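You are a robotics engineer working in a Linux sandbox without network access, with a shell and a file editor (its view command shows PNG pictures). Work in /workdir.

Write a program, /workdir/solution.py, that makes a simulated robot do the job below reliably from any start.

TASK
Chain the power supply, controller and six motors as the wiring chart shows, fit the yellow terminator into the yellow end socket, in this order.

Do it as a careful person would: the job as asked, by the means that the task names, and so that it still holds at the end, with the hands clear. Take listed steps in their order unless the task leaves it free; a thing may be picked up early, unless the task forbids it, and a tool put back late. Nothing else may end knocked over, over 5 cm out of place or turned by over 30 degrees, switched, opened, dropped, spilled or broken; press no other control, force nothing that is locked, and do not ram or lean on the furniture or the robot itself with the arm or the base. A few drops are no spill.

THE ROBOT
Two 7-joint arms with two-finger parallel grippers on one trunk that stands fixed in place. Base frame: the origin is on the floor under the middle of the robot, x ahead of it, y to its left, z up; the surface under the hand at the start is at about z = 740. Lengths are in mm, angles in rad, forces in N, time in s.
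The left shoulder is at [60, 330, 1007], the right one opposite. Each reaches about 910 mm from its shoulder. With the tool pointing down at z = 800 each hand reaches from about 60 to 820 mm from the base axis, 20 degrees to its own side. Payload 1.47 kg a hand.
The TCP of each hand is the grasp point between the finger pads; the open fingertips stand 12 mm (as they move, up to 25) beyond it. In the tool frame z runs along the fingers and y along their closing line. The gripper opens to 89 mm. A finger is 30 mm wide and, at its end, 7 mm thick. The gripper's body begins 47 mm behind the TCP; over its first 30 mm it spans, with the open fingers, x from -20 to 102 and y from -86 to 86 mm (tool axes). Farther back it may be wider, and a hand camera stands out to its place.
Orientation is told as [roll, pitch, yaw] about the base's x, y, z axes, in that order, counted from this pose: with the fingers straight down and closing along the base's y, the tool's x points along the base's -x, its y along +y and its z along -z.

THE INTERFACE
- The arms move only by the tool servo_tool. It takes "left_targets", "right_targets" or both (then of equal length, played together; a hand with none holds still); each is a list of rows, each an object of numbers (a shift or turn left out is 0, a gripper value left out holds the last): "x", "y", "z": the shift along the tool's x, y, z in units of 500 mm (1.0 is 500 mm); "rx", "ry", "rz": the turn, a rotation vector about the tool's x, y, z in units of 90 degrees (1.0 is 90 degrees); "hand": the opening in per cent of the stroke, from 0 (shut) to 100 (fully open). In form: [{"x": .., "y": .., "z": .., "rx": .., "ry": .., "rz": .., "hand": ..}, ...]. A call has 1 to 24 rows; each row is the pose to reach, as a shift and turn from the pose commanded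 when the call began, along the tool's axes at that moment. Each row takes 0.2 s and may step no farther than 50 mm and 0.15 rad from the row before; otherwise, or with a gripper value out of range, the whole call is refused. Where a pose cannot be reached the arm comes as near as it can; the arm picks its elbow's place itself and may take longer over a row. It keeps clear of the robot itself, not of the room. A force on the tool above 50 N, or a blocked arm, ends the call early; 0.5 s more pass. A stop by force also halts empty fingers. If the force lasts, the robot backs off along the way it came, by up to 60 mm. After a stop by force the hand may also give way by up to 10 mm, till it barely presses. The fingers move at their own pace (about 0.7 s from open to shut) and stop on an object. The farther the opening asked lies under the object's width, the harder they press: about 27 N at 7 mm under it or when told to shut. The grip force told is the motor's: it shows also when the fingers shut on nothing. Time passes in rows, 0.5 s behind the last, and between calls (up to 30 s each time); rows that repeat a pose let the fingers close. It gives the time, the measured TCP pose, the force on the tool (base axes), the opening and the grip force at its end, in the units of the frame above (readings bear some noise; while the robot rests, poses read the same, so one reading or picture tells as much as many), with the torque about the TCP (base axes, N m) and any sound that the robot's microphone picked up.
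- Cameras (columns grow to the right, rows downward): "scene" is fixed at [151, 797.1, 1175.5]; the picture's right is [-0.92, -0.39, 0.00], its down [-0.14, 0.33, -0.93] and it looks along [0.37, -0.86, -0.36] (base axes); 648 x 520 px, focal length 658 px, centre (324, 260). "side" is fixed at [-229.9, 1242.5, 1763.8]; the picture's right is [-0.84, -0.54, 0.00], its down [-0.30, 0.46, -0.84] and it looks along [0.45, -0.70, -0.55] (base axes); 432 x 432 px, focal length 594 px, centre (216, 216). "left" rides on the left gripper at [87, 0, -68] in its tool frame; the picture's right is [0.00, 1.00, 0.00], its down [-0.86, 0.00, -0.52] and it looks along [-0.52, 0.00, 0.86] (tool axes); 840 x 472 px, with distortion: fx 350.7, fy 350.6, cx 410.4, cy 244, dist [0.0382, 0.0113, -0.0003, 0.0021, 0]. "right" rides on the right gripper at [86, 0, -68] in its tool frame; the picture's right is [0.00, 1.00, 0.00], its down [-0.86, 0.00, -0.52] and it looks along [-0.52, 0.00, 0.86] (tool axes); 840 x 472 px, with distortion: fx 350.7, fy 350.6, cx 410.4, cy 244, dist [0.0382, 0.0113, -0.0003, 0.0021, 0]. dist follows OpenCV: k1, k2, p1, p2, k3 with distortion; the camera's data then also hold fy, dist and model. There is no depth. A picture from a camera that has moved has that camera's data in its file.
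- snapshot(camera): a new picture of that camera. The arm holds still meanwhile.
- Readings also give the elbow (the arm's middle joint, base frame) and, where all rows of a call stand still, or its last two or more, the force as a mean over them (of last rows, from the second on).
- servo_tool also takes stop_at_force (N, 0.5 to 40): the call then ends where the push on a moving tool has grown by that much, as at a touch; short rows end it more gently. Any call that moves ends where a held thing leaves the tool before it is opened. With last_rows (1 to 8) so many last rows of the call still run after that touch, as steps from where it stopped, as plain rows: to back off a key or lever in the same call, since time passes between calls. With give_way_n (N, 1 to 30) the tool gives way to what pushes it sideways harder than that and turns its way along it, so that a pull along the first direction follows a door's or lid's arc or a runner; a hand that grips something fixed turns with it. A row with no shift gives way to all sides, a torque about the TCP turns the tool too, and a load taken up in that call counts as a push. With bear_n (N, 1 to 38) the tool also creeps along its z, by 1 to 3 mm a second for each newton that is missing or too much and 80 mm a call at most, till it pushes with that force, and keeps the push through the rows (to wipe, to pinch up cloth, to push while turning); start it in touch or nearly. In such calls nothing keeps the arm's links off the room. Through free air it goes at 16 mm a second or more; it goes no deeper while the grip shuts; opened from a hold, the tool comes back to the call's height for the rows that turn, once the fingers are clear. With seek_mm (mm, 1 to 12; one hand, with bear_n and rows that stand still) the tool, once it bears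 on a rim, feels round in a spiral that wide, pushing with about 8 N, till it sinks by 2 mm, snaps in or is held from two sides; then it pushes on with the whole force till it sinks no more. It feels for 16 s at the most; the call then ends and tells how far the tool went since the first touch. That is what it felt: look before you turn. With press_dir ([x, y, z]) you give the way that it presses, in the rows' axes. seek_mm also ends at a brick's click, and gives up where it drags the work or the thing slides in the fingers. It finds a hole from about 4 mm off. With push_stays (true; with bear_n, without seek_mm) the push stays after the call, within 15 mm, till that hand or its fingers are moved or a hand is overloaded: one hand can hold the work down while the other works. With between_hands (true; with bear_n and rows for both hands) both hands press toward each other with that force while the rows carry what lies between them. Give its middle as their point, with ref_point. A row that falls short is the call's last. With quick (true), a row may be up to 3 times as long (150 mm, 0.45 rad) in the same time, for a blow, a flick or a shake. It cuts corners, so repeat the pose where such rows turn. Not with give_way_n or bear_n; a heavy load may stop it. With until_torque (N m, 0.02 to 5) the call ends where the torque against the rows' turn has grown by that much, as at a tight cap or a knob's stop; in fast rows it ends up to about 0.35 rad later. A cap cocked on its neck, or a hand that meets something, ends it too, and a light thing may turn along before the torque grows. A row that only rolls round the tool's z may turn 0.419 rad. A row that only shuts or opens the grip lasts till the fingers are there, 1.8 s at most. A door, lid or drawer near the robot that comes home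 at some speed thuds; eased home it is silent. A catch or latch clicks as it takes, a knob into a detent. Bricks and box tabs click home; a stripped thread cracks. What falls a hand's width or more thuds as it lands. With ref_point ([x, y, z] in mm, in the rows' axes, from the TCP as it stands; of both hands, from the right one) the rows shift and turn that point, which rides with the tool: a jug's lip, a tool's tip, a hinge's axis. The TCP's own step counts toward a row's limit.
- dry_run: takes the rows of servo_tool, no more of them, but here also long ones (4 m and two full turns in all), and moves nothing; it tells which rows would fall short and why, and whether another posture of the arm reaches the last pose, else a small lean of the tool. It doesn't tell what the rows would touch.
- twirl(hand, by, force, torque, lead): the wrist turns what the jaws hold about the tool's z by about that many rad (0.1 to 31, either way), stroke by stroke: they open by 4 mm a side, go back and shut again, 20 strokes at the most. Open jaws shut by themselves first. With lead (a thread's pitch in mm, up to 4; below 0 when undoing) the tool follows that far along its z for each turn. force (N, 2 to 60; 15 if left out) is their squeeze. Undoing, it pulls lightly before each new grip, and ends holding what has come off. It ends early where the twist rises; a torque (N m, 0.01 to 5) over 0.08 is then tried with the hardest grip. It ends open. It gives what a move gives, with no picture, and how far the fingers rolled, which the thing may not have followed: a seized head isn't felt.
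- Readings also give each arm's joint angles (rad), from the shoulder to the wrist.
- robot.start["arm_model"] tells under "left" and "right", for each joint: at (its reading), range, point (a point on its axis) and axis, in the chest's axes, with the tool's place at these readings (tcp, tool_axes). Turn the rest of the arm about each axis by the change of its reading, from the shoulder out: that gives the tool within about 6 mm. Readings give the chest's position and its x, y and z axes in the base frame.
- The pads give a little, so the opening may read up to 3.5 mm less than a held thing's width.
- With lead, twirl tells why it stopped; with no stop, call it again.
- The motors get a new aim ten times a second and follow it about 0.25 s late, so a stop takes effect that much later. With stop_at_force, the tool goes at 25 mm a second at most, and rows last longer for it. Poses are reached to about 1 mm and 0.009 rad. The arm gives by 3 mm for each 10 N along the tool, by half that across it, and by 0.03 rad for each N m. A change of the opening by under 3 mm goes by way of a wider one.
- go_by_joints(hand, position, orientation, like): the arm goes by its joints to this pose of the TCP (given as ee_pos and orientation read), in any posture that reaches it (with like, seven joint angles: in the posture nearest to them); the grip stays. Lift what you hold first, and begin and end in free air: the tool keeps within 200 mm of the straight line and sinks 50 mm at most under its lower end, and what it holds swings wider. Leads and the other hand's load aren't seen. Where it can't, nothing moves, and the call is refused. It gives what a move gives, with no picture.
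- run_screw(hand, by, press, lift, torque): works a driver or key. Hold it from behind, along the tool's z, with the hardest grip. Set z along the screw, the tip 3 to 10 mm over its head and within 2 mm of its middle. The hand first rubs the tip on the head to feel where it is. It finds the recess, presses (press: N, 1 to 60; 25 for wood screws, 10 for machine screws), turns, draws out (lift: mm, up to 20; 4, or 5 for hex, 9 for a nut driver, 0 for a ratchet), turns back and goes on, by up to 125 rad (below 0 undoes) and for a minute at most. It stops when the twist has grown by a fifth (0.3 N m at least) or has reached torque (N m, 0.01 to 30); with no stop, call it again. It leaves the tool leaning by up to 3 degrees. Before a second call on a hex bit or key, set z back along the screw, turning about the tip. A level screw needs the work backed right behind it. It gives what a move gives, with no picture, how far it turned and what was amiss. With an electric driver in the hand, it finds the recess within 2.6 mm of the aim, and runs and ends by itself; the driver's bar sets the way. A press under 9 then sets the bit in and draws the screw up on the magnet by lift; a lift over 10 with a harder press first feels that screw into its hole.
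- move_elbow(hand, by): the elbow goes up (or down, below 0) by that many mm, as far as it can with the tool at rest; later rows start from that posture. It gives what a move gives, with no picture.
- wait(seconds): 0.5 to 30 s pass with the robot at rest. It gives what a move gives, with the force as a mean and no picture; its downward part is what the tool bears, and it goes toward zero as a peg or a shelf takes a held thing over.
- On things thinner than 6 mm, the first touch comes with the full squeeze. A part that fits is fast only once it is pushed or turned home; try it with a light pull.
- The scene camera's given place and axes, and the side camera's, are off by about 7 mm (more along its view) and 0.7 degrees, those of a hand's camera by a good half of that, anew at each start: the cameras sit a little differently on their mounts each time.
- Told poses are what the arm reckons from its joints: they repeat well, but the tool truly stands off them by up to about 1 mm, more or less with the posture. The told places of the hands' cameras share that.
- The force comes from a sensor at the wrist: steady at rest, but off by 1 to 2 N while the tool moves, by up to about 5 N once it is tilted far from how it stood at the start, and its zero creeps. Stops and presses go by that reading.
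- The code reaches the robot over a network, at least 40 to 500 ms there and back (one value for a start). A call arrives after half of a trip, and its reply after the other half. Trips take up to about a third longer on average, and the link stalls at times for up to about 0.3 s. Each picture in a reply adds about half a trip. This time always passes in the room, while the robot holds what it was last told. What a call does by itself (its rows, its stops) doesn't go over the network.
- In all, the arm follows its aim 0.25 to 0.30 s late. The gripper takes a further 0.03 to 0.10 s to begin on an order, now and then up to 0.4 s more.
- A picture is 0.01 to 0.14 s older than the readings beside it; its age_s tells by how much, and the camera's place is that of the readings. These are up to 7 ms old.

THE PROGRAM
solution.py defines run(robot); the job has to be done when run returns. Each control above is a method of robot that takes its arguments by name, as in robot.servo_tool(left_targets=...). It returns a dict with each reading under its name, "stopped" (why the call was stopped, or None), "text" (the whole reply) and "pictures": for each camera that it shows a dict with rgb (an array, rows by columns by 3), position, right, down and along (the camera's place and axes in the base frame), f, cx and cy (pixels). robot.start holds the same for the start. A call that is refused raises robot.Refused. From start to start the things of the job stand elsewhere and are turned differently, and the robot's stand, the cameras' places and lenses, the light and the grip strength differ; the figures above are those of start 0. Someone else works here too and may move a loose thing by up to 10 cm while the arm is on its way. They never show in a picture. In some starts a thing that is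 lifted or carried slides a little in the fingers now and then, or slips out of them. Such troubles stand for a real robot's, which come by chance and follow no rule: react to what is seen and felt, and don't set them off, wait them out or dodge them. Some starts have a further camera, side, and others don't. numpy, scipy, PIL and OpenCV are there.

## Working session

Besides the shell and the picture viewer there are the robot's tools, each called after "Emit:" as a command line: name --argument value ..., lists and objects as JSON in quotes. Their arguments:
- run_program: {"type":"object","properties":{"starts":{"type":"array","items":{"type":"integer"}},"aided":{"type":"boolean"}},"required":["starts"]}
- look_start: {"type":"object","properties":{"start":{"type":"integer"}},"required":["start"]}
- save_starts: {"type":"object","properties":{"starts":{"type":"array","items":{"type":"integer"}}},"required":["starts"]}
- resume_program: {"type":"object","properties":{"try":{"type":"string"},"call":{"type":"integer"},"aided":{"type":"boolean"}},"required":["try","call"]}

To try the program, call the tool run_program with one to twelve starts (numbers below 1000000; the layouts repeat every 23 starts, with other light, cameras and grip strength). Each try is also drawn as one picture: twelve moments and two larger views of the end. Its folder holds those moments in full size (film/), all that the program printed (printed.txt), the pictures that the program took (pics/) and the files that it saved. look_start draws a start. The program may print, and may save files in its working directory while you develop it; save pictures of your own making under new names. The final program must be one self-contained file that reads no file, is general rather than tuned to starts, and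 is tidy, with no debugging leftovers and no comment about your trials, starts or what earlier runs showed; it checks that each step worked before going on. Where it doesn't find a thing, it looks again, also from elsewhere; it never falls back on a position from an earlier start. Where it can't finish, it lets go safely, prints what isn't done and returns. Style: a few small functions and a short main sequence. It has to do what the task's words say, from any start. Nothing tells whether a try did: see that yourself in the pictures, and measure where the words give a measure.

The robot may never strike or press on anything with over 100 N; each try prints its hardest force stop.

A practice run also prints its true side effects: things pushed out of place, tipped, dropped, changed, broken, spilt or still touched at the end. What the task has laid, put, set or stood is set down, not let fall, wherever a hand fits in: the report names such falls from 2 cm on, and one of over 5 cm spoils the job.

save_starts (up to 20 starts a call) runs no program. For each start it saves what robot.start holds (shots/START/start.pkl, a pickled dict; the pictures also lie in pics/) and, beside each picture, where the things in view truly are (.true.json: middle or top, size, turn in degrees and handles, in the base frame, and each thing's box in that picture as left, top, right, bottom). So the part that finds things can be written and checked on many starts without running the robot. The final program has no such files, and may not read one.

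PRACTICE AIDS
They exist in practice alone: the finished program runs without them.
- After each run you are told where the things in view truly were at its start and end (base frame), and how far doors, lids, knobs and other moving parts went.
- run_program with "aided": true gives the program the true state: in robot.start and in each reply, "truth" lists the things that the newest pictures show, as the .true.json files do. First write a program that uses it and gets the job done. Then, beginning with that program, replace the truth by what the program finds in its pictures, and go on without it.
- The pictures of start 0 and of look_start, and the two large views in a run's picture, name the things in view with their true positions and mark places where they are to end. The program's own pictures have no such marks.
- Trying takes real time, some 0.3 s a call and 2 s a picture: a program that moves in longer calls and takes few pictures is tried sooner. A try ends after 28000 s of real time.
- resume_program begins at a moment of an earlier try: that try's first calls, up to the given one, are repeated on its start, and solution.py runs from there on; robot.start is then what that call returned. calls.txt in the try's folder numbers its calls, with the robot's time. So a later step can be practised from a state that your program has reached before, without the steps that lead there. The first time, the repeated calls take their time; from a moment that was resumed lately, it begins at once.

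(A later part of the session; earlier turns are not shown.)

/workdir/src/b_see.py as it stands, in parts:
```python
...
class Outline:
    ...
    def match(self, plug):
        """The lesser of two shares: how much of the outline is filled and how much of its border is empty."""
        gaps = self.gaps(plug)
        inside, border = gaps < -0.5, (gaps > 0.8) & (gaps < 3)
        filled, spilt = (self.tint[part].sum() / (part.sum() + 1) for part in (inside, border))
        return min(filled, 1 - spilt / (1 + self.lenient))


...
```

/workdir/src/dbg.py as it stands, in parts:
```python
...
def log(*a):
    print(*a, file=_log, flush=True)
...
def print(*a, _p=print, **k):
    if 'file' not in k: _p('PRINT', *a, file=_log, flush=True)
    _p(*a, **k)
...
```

```bash
cd /workdir/src; sed -n 1,420p d_job.py
```

```text
# ---------------------------------------------------------------- places and grips

def aside(hand):
    return pose((400, 400 * SIDE[hand], 1080), facing(0))


def site(rig):
    """The board point over the free table in front of the board where plugs change hands."""
    return np.array([-180, carry(np.linalg.inv(rig.board), (rig.board[0, 3] - 180, 25, 0))[1], 85])


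def good_hold(hand):
    """A plug's pose in the tool: the right hand takes it across its width, the left across its thickness."""
    tilt = turn(Y, LEAN)
    return pose((PAD_HALF, 0, PAD_END) + tilt @ (-10, 0, 3.5), tilt @ turn(Z, 90 if hand == LEFT else 0))


def holds_well(rig, hand):
    if hand not in rig.holds:
        return False
    off = np.linalg.inv(good_hold(hand)) @ rig.holds[hand]
    return 7 < np.degrees(np.arctan2(*rig.holds[hand][::2, 2])) < 45 and angle_of(off) < 29 and -3.5 < off[2, 3] < 7


def upright(rig, hand, x, y, z):
    """A plug pointing down at that board point, turned as the sockets are and as that hand holds it."""
    return rig.on_board(x, y, z, HEADING[hand], LEAN) @ pose((0, 0, 0), good_hold(hand)[:3, :3])


def bringing(rig, hand, x, y, z):
    """The tool's pose that has the held plug upright at that board point."""
    return upright(rig, hand, x, y, z) @ np.linalg.inv(rig.holds[hand])


def top_grasp(rig, hand, plug, colour):
    """The tool round a lying plug, with its fingertips clear of cables; near the shoulder it leans outward."""
    middle, heading = middle_of(plug, colour), wrapped(heading_of(plug), heading_of(rig.at(hand)), 180)
    lean = np.clip((290 - np.linalg.norm(middle[:2] - SHOULDER[hand])) / 4, 0, 25)
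    sense = 1 if abs(wrapped(heading - outward(hand, middle))) < 90 else -1
    return pose(middle, facing(heading, sense * lean)) @ pose((0, 0, 0.5 - PAD_END - lean / 8))


def from_modules(rig, point):
    x, y, _ = carry(np.linalg.inv(rig.board), point)
    return np.hypot(max(abs(x + 31) - 83, 0), max(abs(y + 152) - 169, 0))


def awkwardness(rig, hand, view, plug, colour):
    """How much is in the way of the fingers and the hand at a lying plug; one that shows over the modules is plugged in."""
    middle = middle_of(plug, colour)
    x, y, _ = carry(np.linalg.inv(rig.board), middle)
    to_modules = from_modules(rig, middle)
    if x > 190 or x > 90 and abs(y + 152) < 215 or not to_modules * from_modules(rig, view.on_level(view.pixels(middle), MODULE_TOP)):
        return np.inf
    beside = grid(np.arange(-17.0, 18), np.r_[-23:-11, 12:24])[..., ::-1] - LONG[colour] / 2 * Z
    clutter = sum(view.sample(view.tint(other), carry(plug, beside)).mean() for other in LONG)
    to_loops = min((np.hypot(max(abs(x + 45 - sx) - 90, 0), y - sy) for sx, sy in map(SOCKETS.get, rig.plugged)), default=200)
    to_shoulder = np.linalg.norm(middle[:2] - SHOULDER[hand])
    failures = sum(np.linalg.norm(middle - spot) < 25 for spot in rig.picks)
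    return (10 * clutter + max(35 - to_modules, 0) / 5 + max(110 - to_loops, 0) / 20 + max(x + 60, 0) / 150
            + max(250 - to_shoulder, to_shoulder - 680, 0) / 40 + 2 * failures)


def holds_crosswise(rig, hand):
    return rig.holds[hand][2, 2] < 0.55


def trailing(rig, hand, out, z, lean=0.0):
    """The tool's pose, that far out from the site, at which the held plug's lead leaves toward the other hand."""
    sense = np.sign(rig.holds[hand][0, 2])
    return rig.on_board(*(site(rig) + (0, out * SIDE[hand], z)), 90 * SIDE[hand] * sense, lean * sense)


def hanging_pose(rig, hand):
    """The tool's pose at which the other plug of the held lead should hang at the site."""
    if holds_crosswise(rig, hand):
        return trailing(rig, hand, 60, 221)
    return bringing(rig, LEFT, *(site(rig) + (0, 45, 125))) if hand == LEFT else trailing(rig, RIGHT, 50, 180)


def around(hand, colour, middle, axes):
    """The tool with those axes round a plug's middle."""
    return pose(middle, axes) @ pose(-middle_of(good_hold(hand), colour))


def way_in(hand, colour, place):
    """The stops by which a hand comes to watch a plug that hangs at that place."""
    heading = HEADING[hand] + 35 * (hand == RIGHT)
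    watch = around(hand, colour, place + turn(Z, heading) @ (68, 0, 55), facing(heading, LEAN))
    return pose(place + (0, 250 * SIDE[hand], 135), facing(HEADING[hand])), watch @ pose(55 * Y), watch


def rolled(tool, middle, by, place):
    """A hand's upright pose once the plug that hangs from it has been turned and brought to that place."""
    return pose(place + turn(Z, by) @ (tool[:3, 3] - middle), facing(heading_of(tool) + by))


def roll_home(rig, holder):
    """By how much a hand has to roll to get back to its hanging pose."""
    return np.diff(wrapped(np.array([heading_of(rig.at(holder)), heading_of(hanging_pose(rig, holder))]), -40 * SIDE[holder]))[0]


def leeway(rig, hand, grasp, holder_poses):
    """The least margin (mm or degrees) that a grasp in the air leaves to the other hand, things and the arms' limits."""
    balls, radii, wrist = carry(grasp, HAND[:, :3]), HAND[:, 3], carry(grasp, WRIST)
    to_holder = min((np.linalg.norm(balls[:, None] - carry(tool, HAND[:, :3]), axis=-1) - radii - radii[:, None]).min()
                    for tool in holder_poses)
    x, _, z = carry(np.linalg.inv(rig.board), balls).T
    to_things = np.minimum(z + MODULE_TOP - TABLE, np.hypot(np.maximum(-100 - x, 0), np.maximum(z - 95, 0))) - radii
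    span = np.linalg.norm(wrist - (*SHOULDER[hand], SHOULDER_HEIGHT))
    holder_span = np.linalg.norm(carry(holder_poses[0], WRIST) - (*SHOULDER[OTHER[hand]], SHOULDER_HEIGHT))
    bend = wrapped(np.degrees(np.arctan2(grasp[1, 2], grasp[0, 2])) - outward(hand, wrist))
    yaw = wrapped(heading_of(grasp) - HEADING[hand])
    return min(to_holder - 7, to_things.min(), span - 255, 700 - max(span, holder_span), wrist[0] - 75,
               2 * (bend - 15), 2 * (yaw + 36), 2 * (85 - yaw), 100 * (-grasp[2, 2] - 0.1))


Plan = namedtuple("Plan", "effort holder_pose place plug grasp")


def plans_to_take(rig, hand, colour, plug, reluctance):
    """The ways to take a hanging plug, as it is or after the other hand has turned and shifted it."""
    holder, middle, home = OTHER[hand], middle_of(plug, colour), roll_home(rig, OTHER[hand])
    tool, spot = rig.at(holder), carry(rig.board, site(rig) + 10 * Z)
    rolls = np.arange(-160, 161, 10) - wrapped(heading_of(tool) + 40 * SIDE[holder])
    places = [spot + shift for shift in (0, 60 * Z, 70 * SIDE[holder] * Y + 30 * Z, (410 - spot[0]) * X + 50 * Z)]
    changes = [(reluctance + abs(by) / 200 + np.linalg.norm(place - spot) / 120, by, place) for by in rolls for place in places]
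    offset = min(np.linalg.norm(middle - place) for place in places)
    for effort, by, place in [(max(offset - 25, 0) / 8, 0, middle)] + changes:
        holder_poses = [rolled(tool, middle, each, place) for each in np.linspace(by, home if abs(home - by) > 60 else by, 7)]
        if place is middle:
            holder_poses[0] = tool
        for flip, pivot in product((0, 180), (0, 11, 22)):
            axes = turn(Z, by) @ plug[:3, :3] @ turn(Z, flip)
            grasp = around(hand, colour, place, axes @ good_hold(hand)[:3, :3].T @ turn(Y, pivot))
            skew = angle_of(facing(HEADING[hand], LEAN).T @ grasp[:3, :3])
            margin = leeway(rig, hand, grasp, holder_poses) if skew < 85 else -1
            if margin > 0:
                yield Plan(effort + skew / 22 + pivot / 15 + max(15 - margin, 0) / 8,
                           holder_poses[0], place, centred(place, axes, colour), grasp)


# ---------------------------------------------------------------- the steps

def park(rig, hand):
    """Take an empty hand out from between things and off to its side."""
    here = rig.at(hand)
    if np.linalg.norm(here[:3, 3] - aside(hand)[:3, 3]) < 10:
        return
    if here[2, 3] < 950:
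        backed = here @ pose(-55 * Z)
        apart = np.linalg.norm(rig.at(OTHER[hand])[:3, 3] - here[:3, 3])
        aslant = shifted(backed, 50 * Z + 60 * SIDE[hand] * Y * (apart < 300))
        risen = pose((backed[0, 3], backed[1, 3] + 130 * SIDE[hand], 1000), facing(heading_of(here)))
        for goal, speed in ((backed, 0.5), (aslant, 1), (risen, 1)):
            with suppress(OutOfReach):
                rig.move({hand: goal}, speed)
    try:
        rig.swing_to(hand, aside(hand))
    except OutOfReach:
        rig.move({hand: aside(hand)})


def survey(rig):
    """Find the board, then learn its exact place and the cameras' mounts from several views."""
    rig.move({hand: shifted(rig.at(hand), (1080 - rig.at(hand)[2, 3]) * Z) for hand in SIDE})
    rig.move({hand: aside(hand) for hand in SIDE})
    for x, y in ((520, 0), (620, 0), (400, 0), (500, 200), (500, -150)):
        rig.move({LEFT: pose((x, y, 1100), facing(0, -15))})
        rig.board = spot_board(rig.look(LEFT))
        if rig.board is not None:
            break
    else:
        raise Setback("the board was not found")
    views = []
    for hand, stops in ((LEFT, ((-60, -40, 0), (-90, -200, 270), (-90, -150, 200))),
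                        (RIGHT, ((-45, -200, 90), (-45, -260, 0), (-45, -110, 270)))):
        for x, y, heading in stops:
            rig.move({hand: rig.on_board(x, y, 125, heading)})
            views.append((hand, rig.look(hand)))
        rig.move({hand: aside(hand)})
    rig.board, rig.mount = calibrate(views, rig.board)


def choose_plug(rig, colour):
    """Look over the table until a handy plug of that colour shows; gives the hand for it and the plug."""
    stops = [(RIGHT, -90, -474), (LEFT, -90, 170), (RIGHT, -170, -152), (RIGHT, 60, -474), (LEFT, 60, 170),
             (RIGHT, -60, -620), (LEFT, -60, 320), (RIGHT, 40, -152)]
    choices = [(np.inf, None, None)]
    for hand, x, y in [(LEFT, *site(rig)[:2])] * bool(rig.picks) + stops[colour == "red":]:
        if hand == LEFT and colour == "yellow":
            continue
        rig.move({hand: rig.on_board(x, y, 290, 0, -15), OTHER[hand]: aside(OTHER[hand])}, opening=STROKE)
        view = rig.look(hand)
        plugs = loose_plugs(view, colour, carry(rig.board, (x + 20, y, 0)), 170)
        choices += [(awkwardness(rig, hand, view, plug, colour), hand, plug) for plug in plugs]
        if any(choice[0] < 1.5 for choice in choices):
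            break
    _, hand, plug = min(choices, key=lambda choice: choice[0])
    if plug is None:
        raise Setback(f"no {colour} plug was found")
    return hand, plug


def look_closely(rig, hand, colour, plug):
    """Measure a lying plug again from just above it."""
    rig.move({hand: top_grasp(rig, hand, plug, colour) @ pose((-20, 0, -65))}, opening=50)
    found = loose_plugs(rig.look(hand), colour, middle_of(plug, colour), 25)
    if not found:
        raise Setback(f"the {colour} plug is no longer where it lay")
    return min(found, key=lambda other: np.linalg.norm(middle_of(other, colour) - middle_of(plug, colour)))


def close_on(rig, hand, plug, least, most):
    """Shut the fingers on a plug, softly at first, and note how it sits between them."""
    hold = np.linalg.inv(rig.at(hand)) @ plug
    rig.grip(hand, min(most, WIDE) - 1)
    width = rig.grip(hand, 0)
    if not least - 1.8 < width < most + 1.8:
        rig.grip(hand, 30)
        raise Setback(f"the {hand} fingers shut to {width} mm, which is not a plug")
    across = np.abs(hold[1, :2]).argmax()
    squared = Rotation.align_vectors([Y * np.sign(hold[1, across])], [hold[:3, across]])[0].as_matrix()
    rig.holds[hand] = pose(hold[:3, 3] * (1, 0, 1), squared @ hold[:3, :3])


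def pick_up(rig, colour):
    """Take the handiest lying plug of that colour from above."""
    hand, plug = choose_plug(rig, colour)
    rig.picks.append(middle_of(plug, colour))
    park(rig, OTHER[hand])
    rig.move({hand: shifted(top_grasp(rig, hand, plug, colour), 200 * Z)})
    plug = look_closely(rig, hand, colour, plug)
    rig.move({hand: shifted(top_grasp(rig, hand, plug, colour), 18 * Z)}, opening=28)
    rig.move({hand: top_grasp(rig, hand, plug, colour)}, stop_at_force=8)
    close_on(rig, hand, plug, THICK, np.hypot(THICK, WIDE))


def hang_lead(rig, hand):
    """Carry a lead by the held plug to where its other plug hangs over the table at the site."""
    goal, here = hanging_pose(rig, hand), rig.at(hand)
    x, y, _ = rig.over_board(hand)
    high = min(goal[2, 3] + 40, TABLE + 305 + 90 * (x > -150 and abs(y + 152) < 180))
    snag_guard = {"stop_at_force": 6} if from_modules(rig, here[:3, 3]) < 64 else {}
    if np.linalg.norm(here[:2, 3] - goal[:2, 3]) > 120:
        drawn_in = np.clip(goal[0, 3] - here[0, 3], -40, 0) * X
        rig.move({hand: shifted(here, (high - here[2, 3]) * Z + drawn_in)}, speed=0.5, **snag_guard)
        rig.move({hand: pose((goal[0, 3], here[1, 3], high), goal[:3, :3])})
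    else:
        rig.move({hand: shifted(here, (goal[2, 3] - here[2, 3]) * Z)}, speed=0.5, **snag_guard)
    rig.move({hand: goal}, speed=0.7)


def check_hold(rig, hand, colour):
    """See how the plug sits in the fingers now."""
    spread = (0.3, 2, 4, 0.04, 0.01, 0.01) if hand == LEFT else (2, 0.3, 4, 0.01, 0.06, 0.01)
    fit = fit_plug([rig.look(hand)], colour, rig.at(hand) @ rig.holds[hand], spread)
    if fit.match > 0.6:
        rig.holds[hand] = np.linalg.inv(rig.at(hand)) @ fit.plug
    if colour != "yellow" and not holds_well(rig, hand):
        rig.grip(hand, 30)
        raise Setback(f"the plug sat awry in the {hand} hand")


def find_hanging(rig, hand, colour, place):
    """Come near the plug that hangs from the other hand and measure it from three sides."""
    outside, *stops = way_in(hand, colour, place)
    rig.move({hand: outside}, opening=60)
    views = [rig.look(OTHER[hand])]
    for stop in stops:
        rig.move({hand: stop})
        views.insert(0, rig.look(hand))
    return hanging_plug(views, colour, place)


def present_plug(rig, hand, colour):
    """Turn the lead that hangs from the other hand until its plug is handy for this one; gives the plan to take it."""
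    holder, place = OTHER[hand], carry(rig.board, site(rig) + 10 * Z)
    for reluctance in (0.6, 1.2, 2, 4, 50):
        plug, match, _ = find_hanging(rig, hand, colour, place)
        plans = list(plans_to_take(rig, hand, colour, plug, reluctance)) if match > 0.6 else []
        plan = min(plans, key=lambda plan: plan.effort, default=None)
        if plan and np.allclose(plan.holder_pose, rig.at(holder)):
            return plan
        for stop in way_in(hand, colour, place)[1::-1]:
            rig.move({hand: stop})
        if not plan:
            break
        rig.move({holder: plan.holder_pose}, speed=0.7)
        place = plan.place
    if match < 0.2 and holds_crosswise(rig, holder):  # the lead may leave the fingers on their other side
        rig.holds[holder] = reverse(rig.holds[holder], colour)
    raise Setback("no way was seen to take the hanging plug")


def take_hanging(rig, hand, colour):
    """Take the plug that hangs from the other hand so that its tip stands out of the fingers."""
    holder, plan = OTHER[hand], present_plug(rig, hand, colour)
    back = np.cross(Z, plan.grasp[:3, 1])
    rig.move({hand: shifted(plan.grasp, 34 * back / np.linalg.norm(back))}, opening=38)
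    rig.move({hand: plan.grasp}, speed=0.5)
    close_on(rig, hand, plan.plug, HELD[hand], HELD[hand])
    check_hold(rig, hand, colour)
    if abs(roll_home(rig, holder)) > 60:
        rig.move({holder: rolled(rig.at(holder), plan.place, roll_home(rig, holder), plan.place)}, speed=0.7)


def put_down(rig, hand):
    """Lay this hand's plug on the table while the other hand keeps the lead."""
    (x, y, z), keeper = site(rig), OTHER[hand]
    low = trailing(rig, hand, 108 - 18 * SIDE[hand], TABLE + 37 - MODULE_TOP - z, 22)
    clear, kept = trailing(rig, hand, 170, 180), bringing(rig, keeper, x, y - 18 + 27 * SIDE[keeper], 0)
    rig.move({hand: shifted(low, (130 + z) * Z), keeper: shifted(kept, z * Z)})
    rig.move({hand: shifted(low, 14 * Z), keeper: kept})
    rig.play({hand: [low]}, stop_at_force=5)
    rig.grip(hand, 36)
    rig.move({hand: shifted(low, 40 * Z)})
    rig.move({hand: clear})


def take_both_ends(rig, colour):
    """Pass a lead from hand to hand until each holds one of its plugs ready for a socket."""
    for _ in range(16):
        if holds_well(rig, LEFT) and holds_well(rig, RIGHT):
            return
        if not rig.holds:
            pick_up(rig, colour)
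        elif len(rig.holds) == 2:
            put_down(rig, RIGHT if holds_well(rig, LEFT) else LEFT)
        else:
            holder, = rig.holds
            hang_lead(rig, holder)
            take_hanging(rig, OTHER[holder], colour)
    raise Setback("the plugs could not be got into both hands")


def bring_to_sockets(rig, link):
    """Carry the lead until the right hand's plug is over its socket; the left hand keeps near with the other."""
    (x, y), spot = SOCKETS[link.first], site(rig)
    left, right = rig.over_board(LEFT), rig.over_board(RIGHT)
    stops = [(x, y - 50, 140), (x, y - 15, 35)]
    if abs(left[2] - right[2]) > 60:
        ahead = (75, -35, 15) if left[2] > right[2] else (110, -45, 115)
        rig.move({RIGHT: bringing(rig, RIGHT, *(spot + ahead)), LEFT: bringing(rig, LEFT, *(spot + (0, 10, 15)))})
        stops.insert(0, spot + (100, -30, 105))
    for stop in stops:
        beside = np.array(stop) + (*link.waiting, 20)
        lean = np.interp(np.linalg.norm(carry(rig.board, beside)[:2] - SHOULDER[LEFT]), (680, 760), (5, 28))
        rig.move({RIGHT: bringing(rig, RIGHT, *stop), LEFT: rig.on_board(*beside, HEADING[LEFT], lean)})


def plug_in(rig, hand, colour, socket):
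    """Feel the held plug into a socket until it snaps home, then let go."""
    x, y = SOCKETS[socket]
    back = turn(Z, HEADING[hand])[:2, 0]
    for depth in (0, 4, -4):
        check_hold(rig, hand, colour)
        rig.move({hand: bringing(rig, hand, *((x, y) + depth * back), 13)}, speed=0.5)
        rig.bend_wrist(hand)
        rig.sounds = ""
        rig.play({hand: 4 * [rig.at(hand)]}, bear_n=18, seek_mm=5, press_dir=(-rig.at(hand)[2, :3]).tolist())
        if "snap" in rig.sounds:
            break
        rig.move({hand: shifted(rig.at(hand), 25 * Z)}, speed=0.5)
    else:
        if colour != "yellow":
            rig.grip(hand, 30)
        raise Setback(f"the plug did not snap into {socket}")
    rig.plugged.add(socket)
    rig.grip(hand, rig.opening(hand) + (7 if hand == LEFT else 10))
    park(rig, hand)


def unplug(rig, hand, socket):
    """Take a plug out again with the hand that put it in."""
    plug = upright(rig, hand, *SOCKETS[socket], -1)
    grasp = plug @ np.linalg.inv(good_hold(hand))
    rig.move({hand: grasp @ pose(-170 * Z)}, opening=HELD[hand] + 11)
    rig.move({hand: grasp @ pose(-40 * Z)})
    rig.move({hand: grasp}, stop_at_force=8)
    close_on(rig, hand, plug, HELD[hand], HELD[hand])
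    rig.plugged.discard(socket)
    rig.move({hand: shifted(rig.at(hand), 30 * Z)}, speed=0.2)


def connect(rig, link):
    """Join two sockets by a lead; one that is in at one end and loose at the other is taken out first."""
    if link.second in rig.plugged:
        unplug(rig, LEFT, link.second)
    elif link.first in rig.plugged and LEFT not in rig.holds:
        unplug(rig, RIGHT, link.first)
    if link.first not in rig.plugged:
        take_both_ends(rig, link.colour)
        bring_to_sockets(rig, link)
        plug_in(rig, RIGHT, link.colour, link.first)
    x, y = SOCKETS[link.second]
    rig.move({LEFT: bringing(rig, LEFT, x - 20, y, 35)})
    plug_in(rig, LEFT, link.colour, link.second)
    rig.picks.clear()


def inspect(rig):
    """Look at the board from two sides to make sure that no plug has come out."""
    lost = set()
    for x, y in ((-100, -120), (-40, -190)):
        rig.move({RIGHT: rig.on_board(x, y, 290, 0, -15)}, opening=STROKE)
        lost |= rig.plugged & empty_sockets(rig.look(RIGHT), rig.board)
    rig.plugged -= lost
    if lost:
        raise Setback("no plug was seen in " + ", ".join(sorted(lost)))


def wire(rig, links):
    """Make those of the links that are missing, in their order."""
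    for link in links:
        if {link.first, link.second} - rig.plugged:
            connect(rig, link)
    inspect(rig)
```

```bash
cd /workdir/src; sed -n 420,520p d_job.py; cat a_geom.py; cat dbg.py
```

```text
def lay_terminator(rig, ready):
    """Lay the held terminator down as given; one that is held on end is just laid flat there, from a leaning hand."""
    place = ready @ np.linalg.inv(rig.holds[RIGHT])
    if rig.holds[RIGHT][2, 2] < -0.7:
        place = pose(ready[:3, 3] + 10 * Z, facing(heading_of(ready), -64)) @ pose(-PAD_END * Z)
    rig.move({RIGHT: shifted(rig.at(RIGHT), 40 * Z)}, speed=0.5)
    rig.move({RIGHT: pose(place[:3, 3] + 45 * Z, facing(heading_of(place)))})
    rig.move({RIGHT: shifted(place, 25 * Z)})
    rig.move({RIGHT: shifted(place, 0.5 * Z)}, speed=0.5)
    rig.grip(RIGHT, 40)
    rig.move({RIGHT: shifted(rig.at(RIGHT), 60 * Z)})


def take_terminator(rig):
    """Lay the terminator beside the board, then take it from behind with a leaning hand."""
    ready = rig.board @ pose((-50, -400, TABLE - MODULE_TOP + THICK / 2), turn(Z, -90) @ turn(Y, -90))
    if RIGHT not in rig.holds:
        pick_up(rig, "yellow")
    lay_terminator(rig, ready)
    plug = look_closely(rig, RIGHT, "yellow", ready)
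    if plug[:3, 2] @ ready[:3, 2] < 0.9:
        raise Setback("the terminator lies the wrong way round")
    corner = pose(-np.array((-PAD_HALF, 0, PAD_END)) - turn(Y, 26) @ (4.5, 0, 15.5))
    grasp = pose(plug[:3, 3], facing(heading_of(plug), -64)) @ corner
    rig.move({RIGHT: pose(grasp[:3, 3] + 70 * Z, facing(heading_of(plug)))}, opening=30)
    rig.move({RIGHT: shifted(grasp, 70 * Z)})
    rig.move({RIGHT: shifted(grasp, 25 * Z)}, speed=0.5)
    rig.move({RIGHT: grasp}, stop_at_force=8)
    close_on(rig, RIGHT, plug, WIDE, WIDE)
    rig.move({RIGHT: shifted(rig.at(RIGHT), 40 * Z)}, speed=0.5)


def terminate(rig, socket):
    """Fit the terminator."""
    if socket not in rig.plugged:
        if RIGHT not in rig.holds or holds_crosswise(rig, RIGHT):
            take_terminator(rig)
        x, y = SOCKETS[socket]
        rig.move({RIGHT: rig.on_board(x - 50, y - 160, 40, heading_of(rig.at(RIGHT)))})
        rig.move({RIGHT: bringing(rig, RIGHT, x - 20, y - 130, 20)})
        rig.move({RIGHT: bringing(rig, RIGHT, x, y - 15, 25)})
        plug_in(rig, RIGHT, "yellow", socket)
    inspect(rig)


def withdraw(rig):
    """Take the empty hands out of the way."""
    for hand in sorted(SIDE, key=lambda hand: rig.at(hand)[2, 3]):
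        if hand not in rig.holds:
            rig.grip(hand, max(rig.opening(hand), 22))
            park(rig, hand)


def let_go(rig):
    """Lay a lead that is still held on the table before the board, and take the hands away."""
    tethered = any(link.first in rig.plugged and link.second not in rig.plugged for link in CHAIN)
    if len(rig.holds) == 2 or tethered:
        rig.grip(LEFT, 24)
    withdraw(rig)
    for hand in list(rig.holds):
        hang_lead(rig, hand)
        down = shifted(rig.at(hand), (0, 170 * SIDE[hand], TABLE + 25 - rig.at(hand)[2, 3]))
        with suppress(Setback):
            rig.move({hand: down}, stop_at_force=5)
        rig.picks.append(rig.at(hand)[:3, 3] - 20 * Z)
        rig.grip(hand, 26)
        park(rig, hand)


def attempt(rig, step, *arguments):
    """Do a step, going on from wherever a setback leaves things, or afresh if that keeps failing; says whether it was done."""
    failures = 0
    for tried in range(10):
        try:
            if failures == 2:
                failures = 0
                let_go(rig)
            elif tried:
                withdraw(rig)
            step(rig, *arguments)
            return True
        except Setback as setback:
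            print(f"Setback in {step.__name__}: {setback}")
            failures += bool(rig.holds) and not isinstance(setback, Slip)
    return False


def run(robot):
    rig = Rig(robot)
    steps = [(survey,)] + [(wire, CHAIN[:count + 1]) for count in range(len(CHAIN))] + [(terminate, "6 OUT")]
    for step in steps:
        if not attempt(rig, *step):
            break
    attempt(rig, let_go)
    empty = [name for name in SOCKETS if name not in rig.plugged]
    print("Not done; still empty: " + ", ".join(empty) if empty else "Done: all plugs are in.")
"""Wire the motor bus: seven leads in chain order, then the terminator."""
from collections import namedtuple
from contextlib import suppress
from itertools import product

import cv2
import numpy as np
from scipy.optimize import least_squares
from scipy.spatial.transform import Rotation

LEFT, RIGHT = "left", "right"
OTHER = {LEFT: RIGHT, RIGHT: LEFT}
SIDE = {LEFT: 1, RIGHT: -1}
X, Y, Z = np.eye(3)
DOWN = np.diag([-1.0, 1.0, -1.0])
STROKE = 88.8
SHOULDER = {hand: np.array([60.0, 330.0 * side]) for hand, side in SIDE.items()}
SHOULDER_HEIGHT = 1007.0
WRIST = (0.0, 0.0, -247.0)
EASY_POSTURE = [0.0, -0.4, 0.0, 2.1, 0.0, 1.4, 0.0]

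# Board frame: origin in the supply's socket, x away from the robot, y to its left, z up.
TABLE, MODULE_TOP = 740.0, 785.0
SOCKETS = {
    "24V OUT": (0, 0), "CTRL IN": (-90, 0), "CTRL OUT": (-90, -34),
    "1 IN": (-90, -90), "1 OUT": (-90, -124), "2 IN": (0, -90), "2 OUT": (0, -124),
    "3 IN": (0, -180), "3 OUT": (0, -214), "4 IN": (-90, -180), "4 OUT": (-90, -214),
    "5 IN": (-90, -270), "5 OUT": (-90, -304), "6 IN": (0, -270), "6 OUT": (0, -304),
}
MARKED = {"24V OUT": "red", "CTRL IN": "red", "6 OUT": "yellow"}
# The chart's links: the lead's colour, the socket that the right hand plugs, the one that the left hand plugs
# after it, and where the left hand waits meanwhile (from the first socket).
Link = namedtuple("Link", "colour first second waiting")
CHAIN = [
    Link("red", "24V OUT", "CTRL IN", (-140, -10)), Link("blue", "1 IN", "CTRL OUT", (-85, 85)),
    Link("blue", "2 IN", "1 OUT", (-140, -44)), Link("blue", "2 OUT", "3 IN", (-135, -50)),
    Link("blue", "3 OUT", "4 IN", (-140, 24)), Link("blue", "5 IN", "4 OUT", (-85, 85)),
    Link("blue", "6 IN", "5 OUT", (-140, -10)),
]

# Plug frame: origin on the body's front face, z toward the tip, y across its width.
THICK, WIDE = 12.0, 16.0
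LONG = {"red": 22.0, "blue": 20.0, "yellow": 22.0}
TONGUE = (2.5, 5.0, 4.0)  # half sizes
PAD_HALF, PAD_END = 15.0, 25.0
LEAN = 35.0
HELD = {LEFT: THICK, RIGHT: WIDE}
HEADING = {LEFT: 180.0, RIGHT: 270.0}
# Balls (x, y, z, radius) that cover a hand and its camera, in the tool's frame.
HAND = np.array([(0, 0, 8, 22), (0, 0, -25, 28), (0, 35, -65, 28), (0, -35, -65, 28), (-40, 0, -97, 20), (0, 0, -110, 45),
                 (0, 0, -160, 45), (0, 0, -210, 55), (0, 0, -260, 60), (90, 0, -76, 25), (62, 0, -105, 18)])


class Setback(Exception):
    """A step did not work out."""


class Slip(Setback):
    """A plug left the fingers."""


class OutOfReach(Setback):
    """An arm could not go where it was asked to."""


# ---------------------------------------------------------------- geometry

def pose(position, axes=np.eye(3)):
    matrix = np.eye(4)
    matrix[:3, :3], matrix[:3, 3] = axes, position
    return matrix


def turn(axis, degrees):
    return Rotation.from_rotvec(np.radians(degrees) * axis).as_matrix()


def nudge(six):
    """The pose given by a shift (mm) and a rotation vector (rad)."""
    return pose(six[:3], Rotation.from_rotvec(six[3:]).as_matrix())


def carry(frame, points):
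    return np.asarray(points, float) @ frame[:3, :3].T + frame[:3, 3]


def shifted(frame, shift):
    return pose(frame[:3, 3] + shift, frame[:3, :3])


def facing(heading, lean=0.0):
    """Tool axes with the camera's side toward `heading` and the hand leaning to that side."""
    return turn(Z, heading - 180) @ DOWN @ turn(Y, -lean)


def heading_of(frame):
    return np.degrees(np.arctan2(frame[1, 1], frame[0, 1])) + 90


def wrapped(angle, middle=0.0, period=360.0):
    return (angle - middle + period / 2) % period - period / 2 + middle


def angle_of(frame):
    return np.degrees(Rotation.from_matrix(frame[:3, :3]).magnitude())


def outward(hand, point):
    """The heading from that hand's shoulder to a point."""
    return np.degrees(np.arctan2(*(point[:2] - SHOULDER[hand])[::-1]))




# ======================= development hooks
import pickle, time
np.set_printoptions(precision=1, suppress=True, linewidth=170)
_log = open('log.txt', 'w')
def log(*a):
    print(*a, file=_log, flush=True)
_N = {'pic': 0, 'call': 0}
_states = open('states.bin', 'wb')
def print(*a, _p=print, **k):
    if 'file' not in k: _p('PRINT', *a, file=_log, flush=True)
    _p(*a, **k)
def _look(self, hand):
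    r = self.robot.snapshot(camera=hand); _N['call'] += 1
    self.truth = r.get('truth'); _N['rig'] = self
    name = '%03d%s' % (_N['pic'], hand[0]); _N['pic'] += 1
    pickle.dump({'pic': r['pictures'][hand], 'mount': self.mount[hand], 'board': self.board, 'truth': self.truth,
                 'at': {h: self.at(h) for h in OTHER}, 'open': {h: self.opening(h) for h in OTHER}}, open(name + '.pkl', 'wb'))
    v = View(r['pictures'][hand], self.mount[hand]); v.name = name
    log('   pic', name)
    return v
Rig.look = _look
_call = Rig.call
class Abort(Exception): pass
def _call2(self, control, **a):
    if self.reading['time_s'] > _N.get('limit', 2600): raise Abort('dev time limit')
    _N['call'] += 1
    try: _call(self, control, **a)
    except OutOfReach as e: log('REFUSED', e); _N['call'] -= 1; raise
    finally: _after(self, control, a)
def _after(self, control, a):
    r = self.reading
    hs = [h for h in OTHER if h + '_targets' in a or a.get('hand') == h]
    log('  #%d t%.0f %s' % (_N['call'], r['time_s'], control[:5]), *['%s (%s) w%.1f F%.0f q %s' % (h[0], ','.join('%.0f' % v for v in r[h + '_ee_pos']), r[h + '_opening'], np.linalg.norm(r[h + '_contact_force']), ' '.join('%.1f' % v for v in r[h + '_joint angles'])) for h in hs],
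        (r['stopped'] or '')[:70], [l[l.find('(row'):] if 'reach' in l else l for l in r['text'].split('\n') if '(row' in l and 'reach' in l or l.startswith('heard')] or '')
    pickle.dump((_N['call'], self.board, self.mount, dict(self.holds), set(self.plugged), list(self.picks)), _states); _states.flush()
Rig.call = _call2
def true_plug(rig, colour, near):
    c = [t for t in (rig.truth or []) if t['name'].startswith(colour) and 'lead' not in t['name']]
    if not c: return None
    return min(c, key=lambda t: np.linalg.norm(np.array(t['centre']) - near))
def cmp(rig, tag, colour, plug, match=None):
    m = carry(plug, (0, 0, -LONG[colour] / 2)); t = true_plug(rig, colour, m)
    s = '%s %s at %s yaw %.0f tilt %.0f match %s' % (tag, colour, m, wrapped(np.degrees(np.arctan2(plug[1, 1], plug[0, 1])), 0, 180), np.degrees(np.arccos(-plug[2, 2])), None if match is None else round(match * 100))
    if t is not None and np.linalg.norm(m - t['centre']) < 25: s += ' | err %s yaw %s tilt %s' % (m - t['centre'], t.get('yaw'), t.get('tilt'))
    log(s)

def _wrap(name, after):
    f = globals()[name]
    def g(*a, **k):
        if name in _STEPS: log('>>', name, *[x if isinstance(x, str) else x.first for x in a if isinstance(x, (str, Link))], '#%d' % _N['call'])
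        try: out = f(*a, **k)
        except Setback as e:
            if name in ('connect', 'terminate', 'survey', 'withdraw', 'inspect'): log('SETBACK', e)
            raise
        if after: after(out, *a)
        return out
    g.__name__ = name; globals()[name] = g
_STEPS = ('connect', 'terminate', 'survey', 'withdraw', 'pick_up', 'hang_lead', 'take_hanging', 'put_down', 'bring_to_sockets', 'plug_in', 'unplug', 'take_terminator', 'let_go')
def _held(out, rig, hand, colour):
    off = np.linalg.inv(good_hold(hand)) @ rig.holds[hand]
    cmp(rig, 'held %s off %s rot %s' % (hand, off[:3, 3], Rotation.from_matrix(off[:3, :3]).as_rotvec(degrees=True)), colour, rig.at(hand) @ rig.holds[hand], _N['match'])
def _scene(out, rig, *a):
    r = rig.robot.snapshot(camera='scene'); _N['call'] += 1
    cv2.imwrite('scene%d.jpg' % len(rig.plugged), r['pictures']['scene']['rgb'][..., ::-1])
_wrap('fit_plug', lambda out, *a: _N.update(match=out[1]))
_wrap('hanging_plug', lambda out, views, colour, exp: (cmp(_N['rig'], 'hang off %s' % (middle_of(out[0], colour) - exp), colour, *out[:2]), pickle.dump((exp, out[0]), open('hang%s.pkl' % views[0].name, 'wb'))))
_wrap('look_closely', lambda out, rig, hand, colour, plug: cmp(rig, 'close moved %s' % (out[:3, 3] - plug[:3, 3]), colour, out, _N['match']))
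_wrap('awkwardness', lambda out, rig, hand, view, plug, colour: log('   awk %.1f' % out, carry(np.linalg.inv(rig.board), middle_of(plug, colour))))
_wrap('check_hold', _held)
def _skew(hand, R):
    A = turn(Z, HEADING[hand]); R = min(R, R @ turn(Z, 180), key=lambda e: angle_of((facing(HEADING[hand], LEAN) @ good_hold(hand)[:3, :3]).T @ e))
    return Rotation.from_matrix(A.T @ R @ (facing(HEADING[hand], LEAN) @ good_hold(hand)[:3, :3]).T @ A).as_euler('ZXY', degrees=True).round().astype(int)
_wrap('find_hanging', lambda out, rig, hand, *a: log('SKEW', _skew(hand, out.plug[:3, :3]), 'h%.0f' % wrapped(heading_of(rig.at(OTHER[hand])), 40 * SIDE[hand])))
_wrap('present_plug', lambda out, rig, hand, colour: log('PLAN', out and 'e%.1f m%.0f' % (out.effort, leeway(rig, hand, out.grasp, [out.holder_pose]))))
_wrap('survey', lambda out, rig: log('board', rig.board[:3, 3], '%.2f' % (heading_of(rig.board) - 180), *[rig.mount[h][:3, 3] for h in SIDE]))
_wrap('connect', _scene); _wrap('terminate', _scene); _wrap('inspect', None)
for _n in _STEPS[3:]: _wrap(_n, None)
_play = Rig.play
def _play2(self, poses, opening=None, **o):
    h = list(poses)[0]; a = self.at(h); t = self.reading['time_s']
    _play(self, poses, opening, **o)
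    if 'seek_mm' in o: log('SEEK', h, self.at(h)[:3, 3] - a[:3, 3] + 13 * Z, '%.0fs' % (self.reading['time_s'] - t), self.sounds)
Rig.play = _play2

_run = run
def run(robot):
    try: _run(robot)
    except Abort as e: print('ABORT', e)
```

```bash
cd /workdir/src; cat b_see.py; cat ../dev/sum.sh; ls /workdir; ls -d /workdir/*/ | head -30
```

```text
# ---------------------------------------------------------------- seeing

class View:
    """A picture, undistorted and white-balanced on its darkest parts, and its camera's place."""

    def __init__(self, picture, mount):
        self.focal = np.array([picture["f"], picture["fy"]])
        self.centre = np.array([picture["cx"], picture["cy"]])
        lens = np.eye(3)
        lens[:2, :2], lens[:2, 2] = np.diag(self.focal), self.centre
        brightness = picture["rgb"].sum(-1)
        grey = picture["rgb"][brightness <= np.percentile(brightness, 6)].mean(0) + 6
        self.rgb = np.float32(cv2.undistort(picture["rgb"], lens, np.array(picture["dist"], float)) * grey[1] / grey)
        self.told = pose(picture["position"], np.column_stack([picture[k] for k in ("right", "down", "along")]))
        self.pose = self.told @ mount

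    def pixels(self, points):
        local = carry(np.linalg.inv(self.pose), points)
        return local[..., :2] / np.maximum(local[..., 2:], 1.0) * self.focal + self.centre

    def rays(self, pixels):
        flat = (np.asarray(pixels, float) - self.centre) / self.focal
        rays = np.concatenate([flat, np.ones_like(flat[..., :1])], -1) @ self.pose[:3, :3].T
        return rays / np.linalg.norm(rays, axis=-1, keepdims=True)

    def on_level(self, pixels, height):
        rays = self.rays(pixels)
        return self.pose[:3, 3] + rays * (height - self.pose[2, 3]) / rays[..., 2:]

    def sample(self, image, points):
        """The image's values at a grid of points."""
        return cv2.remap(image, self.pixels(points).astype(np.float32), None, cv2.INTER_LINEAR)

    def tint(self, colour, gain=1.0):
        """How surely each pixel has that colour, from 0 to 1."""
        red, green, blue = np.moveaxis(self.rgb + 6, -1, 0)
        high, low, edge = {
            "red": (red, np.maximum(green, blue), 0.18),
            "yellow": (np.minimum(red, green), blue, 0.25),
            "blue": (blue, (red + 2 * green) / 3, 0.13),
        }[colour]
        return np.clip(gain * (high - low) / (high + low) / edge - 0.5, 0, 1)


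def grid(xs, ys):
    x, y = np.meshgrid(xs, ys, indexing="ij")
    return np.stack([x, y, 0 * x], -1)


def patches(view, colour, level):
    """The middles of the patches of that colour, as points on a level."""
    _, _, stats, middles = cv2.connectedComponentsWithStats((view.tint(colour) > 0.5).astype(np.uint8))
    return view.on_level(middles[1:][stats[1:, cv2.CC_STAT_AREA] > 25], level)


def spot_board(view):
    """The board's rough pose from its two red marks and its yellow one, or None."""
    marks = {colour: patches(view, colour, MODULE_TOP) for colour in ("red", "yellow")}
    best, least = None, 20.0
    for supply in marks["red"]:
        for end in marks["yellow"]:
            across = supply - end
            axes = turn(Z, np.degrees(np.arctan2(-across[0], across[1])))
            board = pose((supply + end - axes @ (*SOCKETS["6 OUT"], 0)) / 2, axes)
            misfit = sum(np.linalg.norm(marks[colour] - carry(board, (*SOCKETS[name], 0)), axis=1).min()
                         for name, colour in MARKED.items())
            if misfit < least:
                best, least = board, misfit
    return best


def spot_sockets(view, board, within):
    """Board points of the plain sockets whose bright rims show, and their pixels."""
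    cell, middles = 0.25, np.array([(*at, 0) for name, at in SOCKETS.items() if name not in MARKED], float)
    span = np.arange(-10, 10.1, cell)
    x, y, _ = np.moveaxis(np.abs(grid(span, span)), -1, 0)
    off_rim = np.maximum(x - 6.0, y - 3.5)
    rim, used = np.exp(-(off_rim / 0.8) ** 2).astype(np.float32), ((off_rim > -1.3) & (off_rim < 2.5)).astype(np.float32)
    span = np.arange(-10 - within, 10.1 + within, cell)
    grey = view.rgb.mean(-1)
    scores = [np.nan_to_num(cv2.matchTemplate(view.sample(grey, carry(board, middle + grid(span, span))), rim,
                                              cv2.TM_CCOEFF_NORMED, mask=used), posinf=0, neginf=0) for middle in middles]
    shifts = grid(*2 * [np.arange(-within, within + 0.1, cell)])
    common = shifts.reshape(-1, 3)[np.sum(np.maximum(scores, 0) ** 3, 0).argmax()]
    near = np.linalg.norm(shifts - common, axis=-1) < 3.5
    found = [(middle, view.pixels(carry(board, middle + shifts[near][score[near].argmax()])))
             for middle, score in zip(middles, scores) if score[near].max() > 0.6]
    return np.reshape([f[0] for f in found], (-1, 3)), np.reshape([f[1] for f in found], (-1, 2))


def empty_sockets(view, board):
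    """The sockets whose slots no plug hides."""
    tint = np.max([view.tint(colour, 1.6) for colour in LONG], 0)
    slot = grid(*2 * [np.arange(-1.0, 2)])
    return {name for name, at in SOCKETS.items() if view.sample(tint, carry(board, slot + (*at, 0))).mean() < 0.7}


def calibrate(views, board):
    """Fit the board's pose and both cameras' mounts to the sockets in views [(hand, view)]."""
    def apply(values):
        mounts = {LEFT: nudge(values[:6]), RIGHT: nudge(values[6:12])}
        for hand, view in views:
            view.pose = view.told @ mounts[hand]
        return board @ pose((*values[12:14], 0), turn(Z, values[14])), mounts

    def errors(values):
        fitted, _ = apply(values)
        return np.concatenate([(view.pixels(carry(fitted, points)) - pixels).ravel()
                               for (_, view), (points, pixels) in zip(views, found)] + [values / spread])

    spread = np.array(2 * [5, 5, 5, 0.01, 0.01, 0.01] + [30, 30, 5])
    values = np.zeros(15)
    for within in (20, 5, 2):
        found = [spot_sockets(view, apply(values)[0], within) for _, view in views]
        values = least_squares(errors, values, x_scale=spread, loss="cauchy").x
    if sum(len(points) for points, _ in found) < 4 * len(views) or np.median(np.abs(errors(values))) > 1.5:
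        raise Setback("the sockets could not be made out")
    return apply(values)


def miss(origin, rays, half):
    """How far rays pass outside a box about the origin (below 0: through it)."""
    gaps = []
    for i, j in ((0, 1), (1, 2), (2, 0)):
        a, b = rays[:, i], rays[:, j]
        gaps.append((np.abs(b * origin[i] - a * origin[j]) - np.abs(b) * half[i] - np.abs(a) * half[j])
                    / (np.hypot(a, b) + 1e-9))
    return np.max(gaps, 0)


class Outline:
    """The pixels round a plug in a view, to compare with the outline of a plug's pose.

    A lenient outline allows for glare on the plug and for things of its colour behind it."""

    def __init__(self, view, colour, plug, margin, lenient=False):
        self.colour, self.eye, self.lenient = colour, view.pose[:3, 3], lenient
        middle = middle_of(plug, colour)
        size = np.linalg.norm(middle - self.eye) / view.focal[0]
        step = max(1, int(margin / 6 / size))
        span = np.arange(-int((22 + margin) * 1.4 / size), (22 + margin) * 1.4 / size, step)
        pixels = np.rint(view.pixels(middle) + grid(span, span)[..., :2].reshape(-1, 2)).astype(int)
        pixels = pixels[((pixels >= 0) & (pixels < view.rgb.shape[1::-1])).all(1)]
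        self.rays = view.rays(pixels)
        near = self.gaps(plug) < margin
        self.rays, self.tint = self.rays[near], view.tint(colour, 1 + 0.6 * lenient)[pixels[near, 1], pixels[near, 0]]
        self.weight = size * step * (1 - 0.5 * lenient * self.tint)

    def gaps(self, plug):
        eye, rays, length = carry(np.linalg.inv(plug), self.eye), self.rays @ plug[:3, :3], LONG[self.colour]
        gaps = miss(eye + length / 2 * Z, rays, (THICK / 2, WIDE / 2, length / 2))
        if self.colour != "yellow":
            gaps = np.minimum(gaps, miss(eye + (length + 4) * Z, rays, (3, 3, 5)))
        if eye[2] > 0:
            gaps = np.maximum(gaps, -miss(eye - TONGUE[2] * Z, rays, TONGUE))
        return gaps

    def errors(self, plug, blur, swell=0.0):
        return self.weight * (0.5 - 0.5 * np.tanh((self.gaps(plug) - swell) / blur) - self.tint)

    def match(self, plug):
        """The lesser of two shares: how much of the outline is filled and how much of its border is empty."""
        gaps = self.gaps(plug)
        inside, border = gaps < -0.5, (gaps > 0.8) & (gaps < 3)
        filled, spilt = (self.tint[part].sum() / (part.sum() + 1) for part in (inside, border))
        return min(filled, 1 - spilt / (1 + self.lenient))


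Fit = namedtuple("Fit", "plug match misfit")


def fit_plug(views, colour, guess, spread, lenient=False):
    """The pose near `guess` (spread: mm and rad in its own axes) that fits the views; a third may be a little off."""
    def placed(values):
        plug = guess @ middle @ nudge(values[:6] * spread) @ np.linalg.inv(middle)
        return plug, plug, shifted(plug, values[7:] / 2)

    def errors(values):
        return np.concatenate([outline.errors(plug, blur, values[6] / 5)
                               for outline, plug in zip(outlines, placed(values))] + [values])

    middle, values = pose((0, 0, -LONG[colour] / 2)), np.zeros(10)
    for margin, blur in ((7, 1.5), (3, 0.6)):
        outlines = [Outline(view, colour, plug, margin, lenient) for view, plug in zip(views, placed(values))]
        result = least_squares(errors, values, max_nfev=15)
        values = result.x
    return Fit(placed(values)[0], min(map(Outline.match, outlines, placed(values))), result.cost)


def middle_of(plug, colour):
    return carry(plug, (0, 0, -LONG[colour] / 2))


def centred(middle, axes, colour):
    """The pose of a plug with that middle."""
    return pose(middle, axes) @ pose(LONG[colour] / 2 * Z)


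def reverse(plug, colour):
    """A plug's pose turned end for end."""
    return plug @ pose(-LONG[colour] * Z, turn(X, 180))


def tongue_shows(view, plug):
    """How much brighter the place of a lying plug's tongue is than the table on either side of it."""
    patch = lambda y: carry(plug, grid(np.arange(3.0, 6.1), y + np.arange(-3.0, 3.1))[..., ::-1] + 2.5 * X)
    left, tongue, right = (view.sample(view.rgb[..., 2], patch(y)).mean() for y in (-11, 0, 11))
    return tongue / max(left, right, 1)


def lying_fits(view, colour, about, within):
    """Fits of lying plugs to the thick patches of that colour near a point of the table."""
    span = np.arange(-within, within + 1.0)
    points = grid(span, span) + (*about[:2], TABLE + THICK / 2)
    depth = cv2.distanceTransform((view.sample(view.tint(colour), points) > 0.5).astype(np.uint8), cv2.DIST_L2, 5)
    depth = cv2.GaussianBlur(depth, (0, 0), 2)
    spread = (0.5, 5, 5, 0.3, 0.03, 0.03)
    for middle in points[(depth > 4.5) & (depth < 14) & (depth == cv2.dilate(depth, np.ones((15, 15))))]:
        guesses = [centred(middle, turn(Z, angle) @ turn(Y, -90), colour) for angle in range(0, 360, 15)]
        outline = Outline(view, colour, guesses[0], 16)
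        guess = min(guesses, key=lambda plug: np.sum(outline.errors(plug, 2.0) ** 2))
        first = fit_plug([view], colour, guess, spread)
        second = fit_plug([view], colour, reverse(first.plug, colour), spread)
        yield min(first, second, key=lambda fit: -tongue_shows(view, fit.plug) if colour == "yellow" else fit.misfit)


def standing_fits(view, colour, about, within):
    """Fits of plugs that stand on their backs to the patches of that colour near a point of the table."""
    for middle in patches(view, colour, TABLE + LONG[colour] / 2):
        if np.abs(middle - about)[:2].max() < within:
            guesses = [centred(middle, turn(Z, twist), colour) for twist in (0, 45, 90, 135)]
            yield min((fit_plug([view], colour, guess, (5, 5, 0.5, 0.02, 0.02, 0.4)) for guess in guesses),
                      key=lambda fit: fit.misfit)


def loose_plugs(view, colour, about, within):
    """The plugs of that colour on the table near a point; the terminator, having no cable, may stand on end."""
    fits = [fit for fit in lying_fits(view, colour, about, within) if fit.match > 0.7]
    if colour == "yellow":
        least = min((fit.misfit for fit in fits), default=np.inf)
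        fits = [fit for fit in standing_fits(view, colour, about, within) if fit.match > 0.3 and fit.misfit < least] or fits
    return [fit.plug for fit in fits]


def best_fit(views, colour, guesses, lenient=False):
    """The best fit of a hanging plug from several guesses, tried once more with its width and thickness swapped."""
    for _ in range(2):
        fits = [fit_plug(views, colour, guess, (5, 5, 5, 0.25, 0.25, 0.15), lenient) for guess in guesses]
        best = min(fits, key=lambda fit: fit.misfit + 10 * fit.plug[2, 2])
        guesses = [best.plug @ pose((0, 0, 0), turn(Z, twist)) for twist in (0, 75, 105)]
    return best


def hanging_plug(views, colour, place, within=70):
    """The plug that hangs near that place in all the views, however it is twisted or tilted."""
    span = np.arange(-within, within + 1.0, 2)
    shifts = np.concatenate([grid(span, span) + height * Z for height in span[span > -46]])
    points, depths = place + shifts, []
    for view in views:
        depth = cv2.distanceTransform((view.tint(colour) > 0.5).astype(np.uint8), cv2.DIST_L2, 5)
        size = np.linalg.norm(points - view.pose[:3, 3], axis=-1) / view.focal[0]
        depths.append(np.minimum(view.sample(depth, points) * size, 7))
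    score = np.min(depths, 0) + np.mean(depths, 0) - np.linalg.norm(shifts, axis=-1) / 25
    middle = points.reshape(-1, 3)[score.argmax()]
    upright_fit = best_fit(views, colour, [centred(middle, turn(Z, twist) @ DOWN, colour) for twist in range(0, 180, 30)])
    if upright_fit.match > 0.87 and upright_fit.plug[2, 2] < -0.93:
        return upright_fit
    outlines = [Outline(view, colour, centred(middle, DOWN, colour), 14, True) for view in views]
    tilts = [turn(turn(Z, way) @ X, tilt) for tilt in (30, 60) for way in range(0, 360, 30)]
    guesses = [min((centred(middle, tilt @ turn(Z, twist) @ DOWN, colour) for tilt in tilts),
                   key=lambda plug: sum(np.sum(outline.errors(plug, 2.0) ** 2) for outline in outlines))
               for twist in range(0, 180, 20)]
    return best_fit(views, colour, [upright_fit.plug] + guesses, True)


#!/bin/bash
# sum.sh rundir [maxchars]
grep -v '^  #\|pic \|awk \|^close\|withdraw\|^SETB\|^>> survey\|^>> connect\|^board' $1/log.txt | sed -e 's/ | err.*//' -e 's/\(blue\|red\|yellow\) at \[[^]]*\]//' -e 's/^held \(.\)[a-z]* off.*match/held \1 m/' -e 's/^hang off \(\[[^]]*\]\).*match/hang \1 m/' -e 's/  */ /g' -e 's/PRINT Setback in [a-z_]*:/!!/' -e 's/ \(blue\|red\) #/ #/' -e 's/bring_to_sockets/bring/' -e 's/take_hanging/take/' -e 's/^hang \[[^]]*\]/&/' -e 's/\([0-9]\)\.[0-9]*\([] ]\)/\1\2/g' -e 's/the plug slipped out of the/slip/' -e 's/ [0-9]*s heard://'| cut -c1-130 | tr '\n' ';' | sed -e 's/;>> /; /g' | cut -c1-${2:-2500}; echo
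dev
pics
runs
shots
solution.py
src
start0
v
/workdir/dev/
/workdir/pics/
/workdir/runs/
/workdir/shots/
/workdir/src/
/workdir/start0/
/workdir/v/
```

```bash
cd /workdir/runs; ls | tail -30; python3 - <<'E'
import re,glob,collections
rows=[]
for f in sorted(glob.glob('/workdir/runs/03[2]*/log.txt')+glob.glob('/workdir/runs/028*/log.txt')):
    step=None;prev=None
    L=open(f).read().split('\n')
    for i,l in enumerate(L):
        if l.startswith('>>'): step=l.split()[1]
        m=re.match(r'  #(\d+) t(\d+) move_ (.) \(([-\d]+),([-\d]+),([-\d]+)\) w[\d.]+ F(\d+) q (.*)',l)
        if m:
            nxt=[x for x in L[i+1:i+3] if x.startswith('SEEK')]
            rows.append((step,m[3],int(m[6])//20*20,bool(nxt)))
c=collections.Counter(rows)
for k in sorted(c,key=lambda k:(k[2],k[0])): 
    if k[2]<960: print(k,c[k])
print(len(rows))
E
```

```text
026_start42
026_start48
027_start48
028_start0
028_start3
028_start32
028_start36
028_start37
028_start39
028_start41
028_start43
028_start44
028_start45
028_start5
028_start6
029_start37
030_start37
031_start37
032_start12
032_start46
032_start47
032_start49
032_start50
032_start51
032_start52
032_start53
032_start54
032_start55
032_start56
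032_start60
('pick_up', 'r', 760, False) 2
('pick_up', 'r', 780, False) 3
('pick_up', 'r', 800, False) 2
('plug_in', 'l', 800, True) 1
('pick_up', 'r', 820, False) 6
('plug_in', 'l', 820, True) 62
('plug_in', 'r', 820, True) 9
('plug_in', 'l', 820, False) 3
('take_terminator', 'r', 820, False) 2
('plug_in', 'l', 840, False) 18
('plug_in', 'r', 840, False) 3
('plug_in', 'l', 860, False) 39
('plug_in', 'r', 860, False) 6
('hang_lead', 'r', 880, False) 1
('bring_to_sockets', 'l', 900, False) 2
('plug_in', 'l', 900, False) 21
('plug_in', 'r', 900, False) 2
('survey', 'l', 900, False) 6
('survey', 'r', 900, False) 3
('take_hanging', 'l', 900, False) 1
('take_hanging', 'r', 900, False) 1
('take_terminator', 'r', 900, False) 1
('hang_lead', 'r', 920, False) 1
('take_hanging', 'l', 940, False) 158
('take_hanging', 'r', 940, False) 1
('take_terminator', 'r', 940, False) 1
('unplug', 'l', 940, False) 1
881
```

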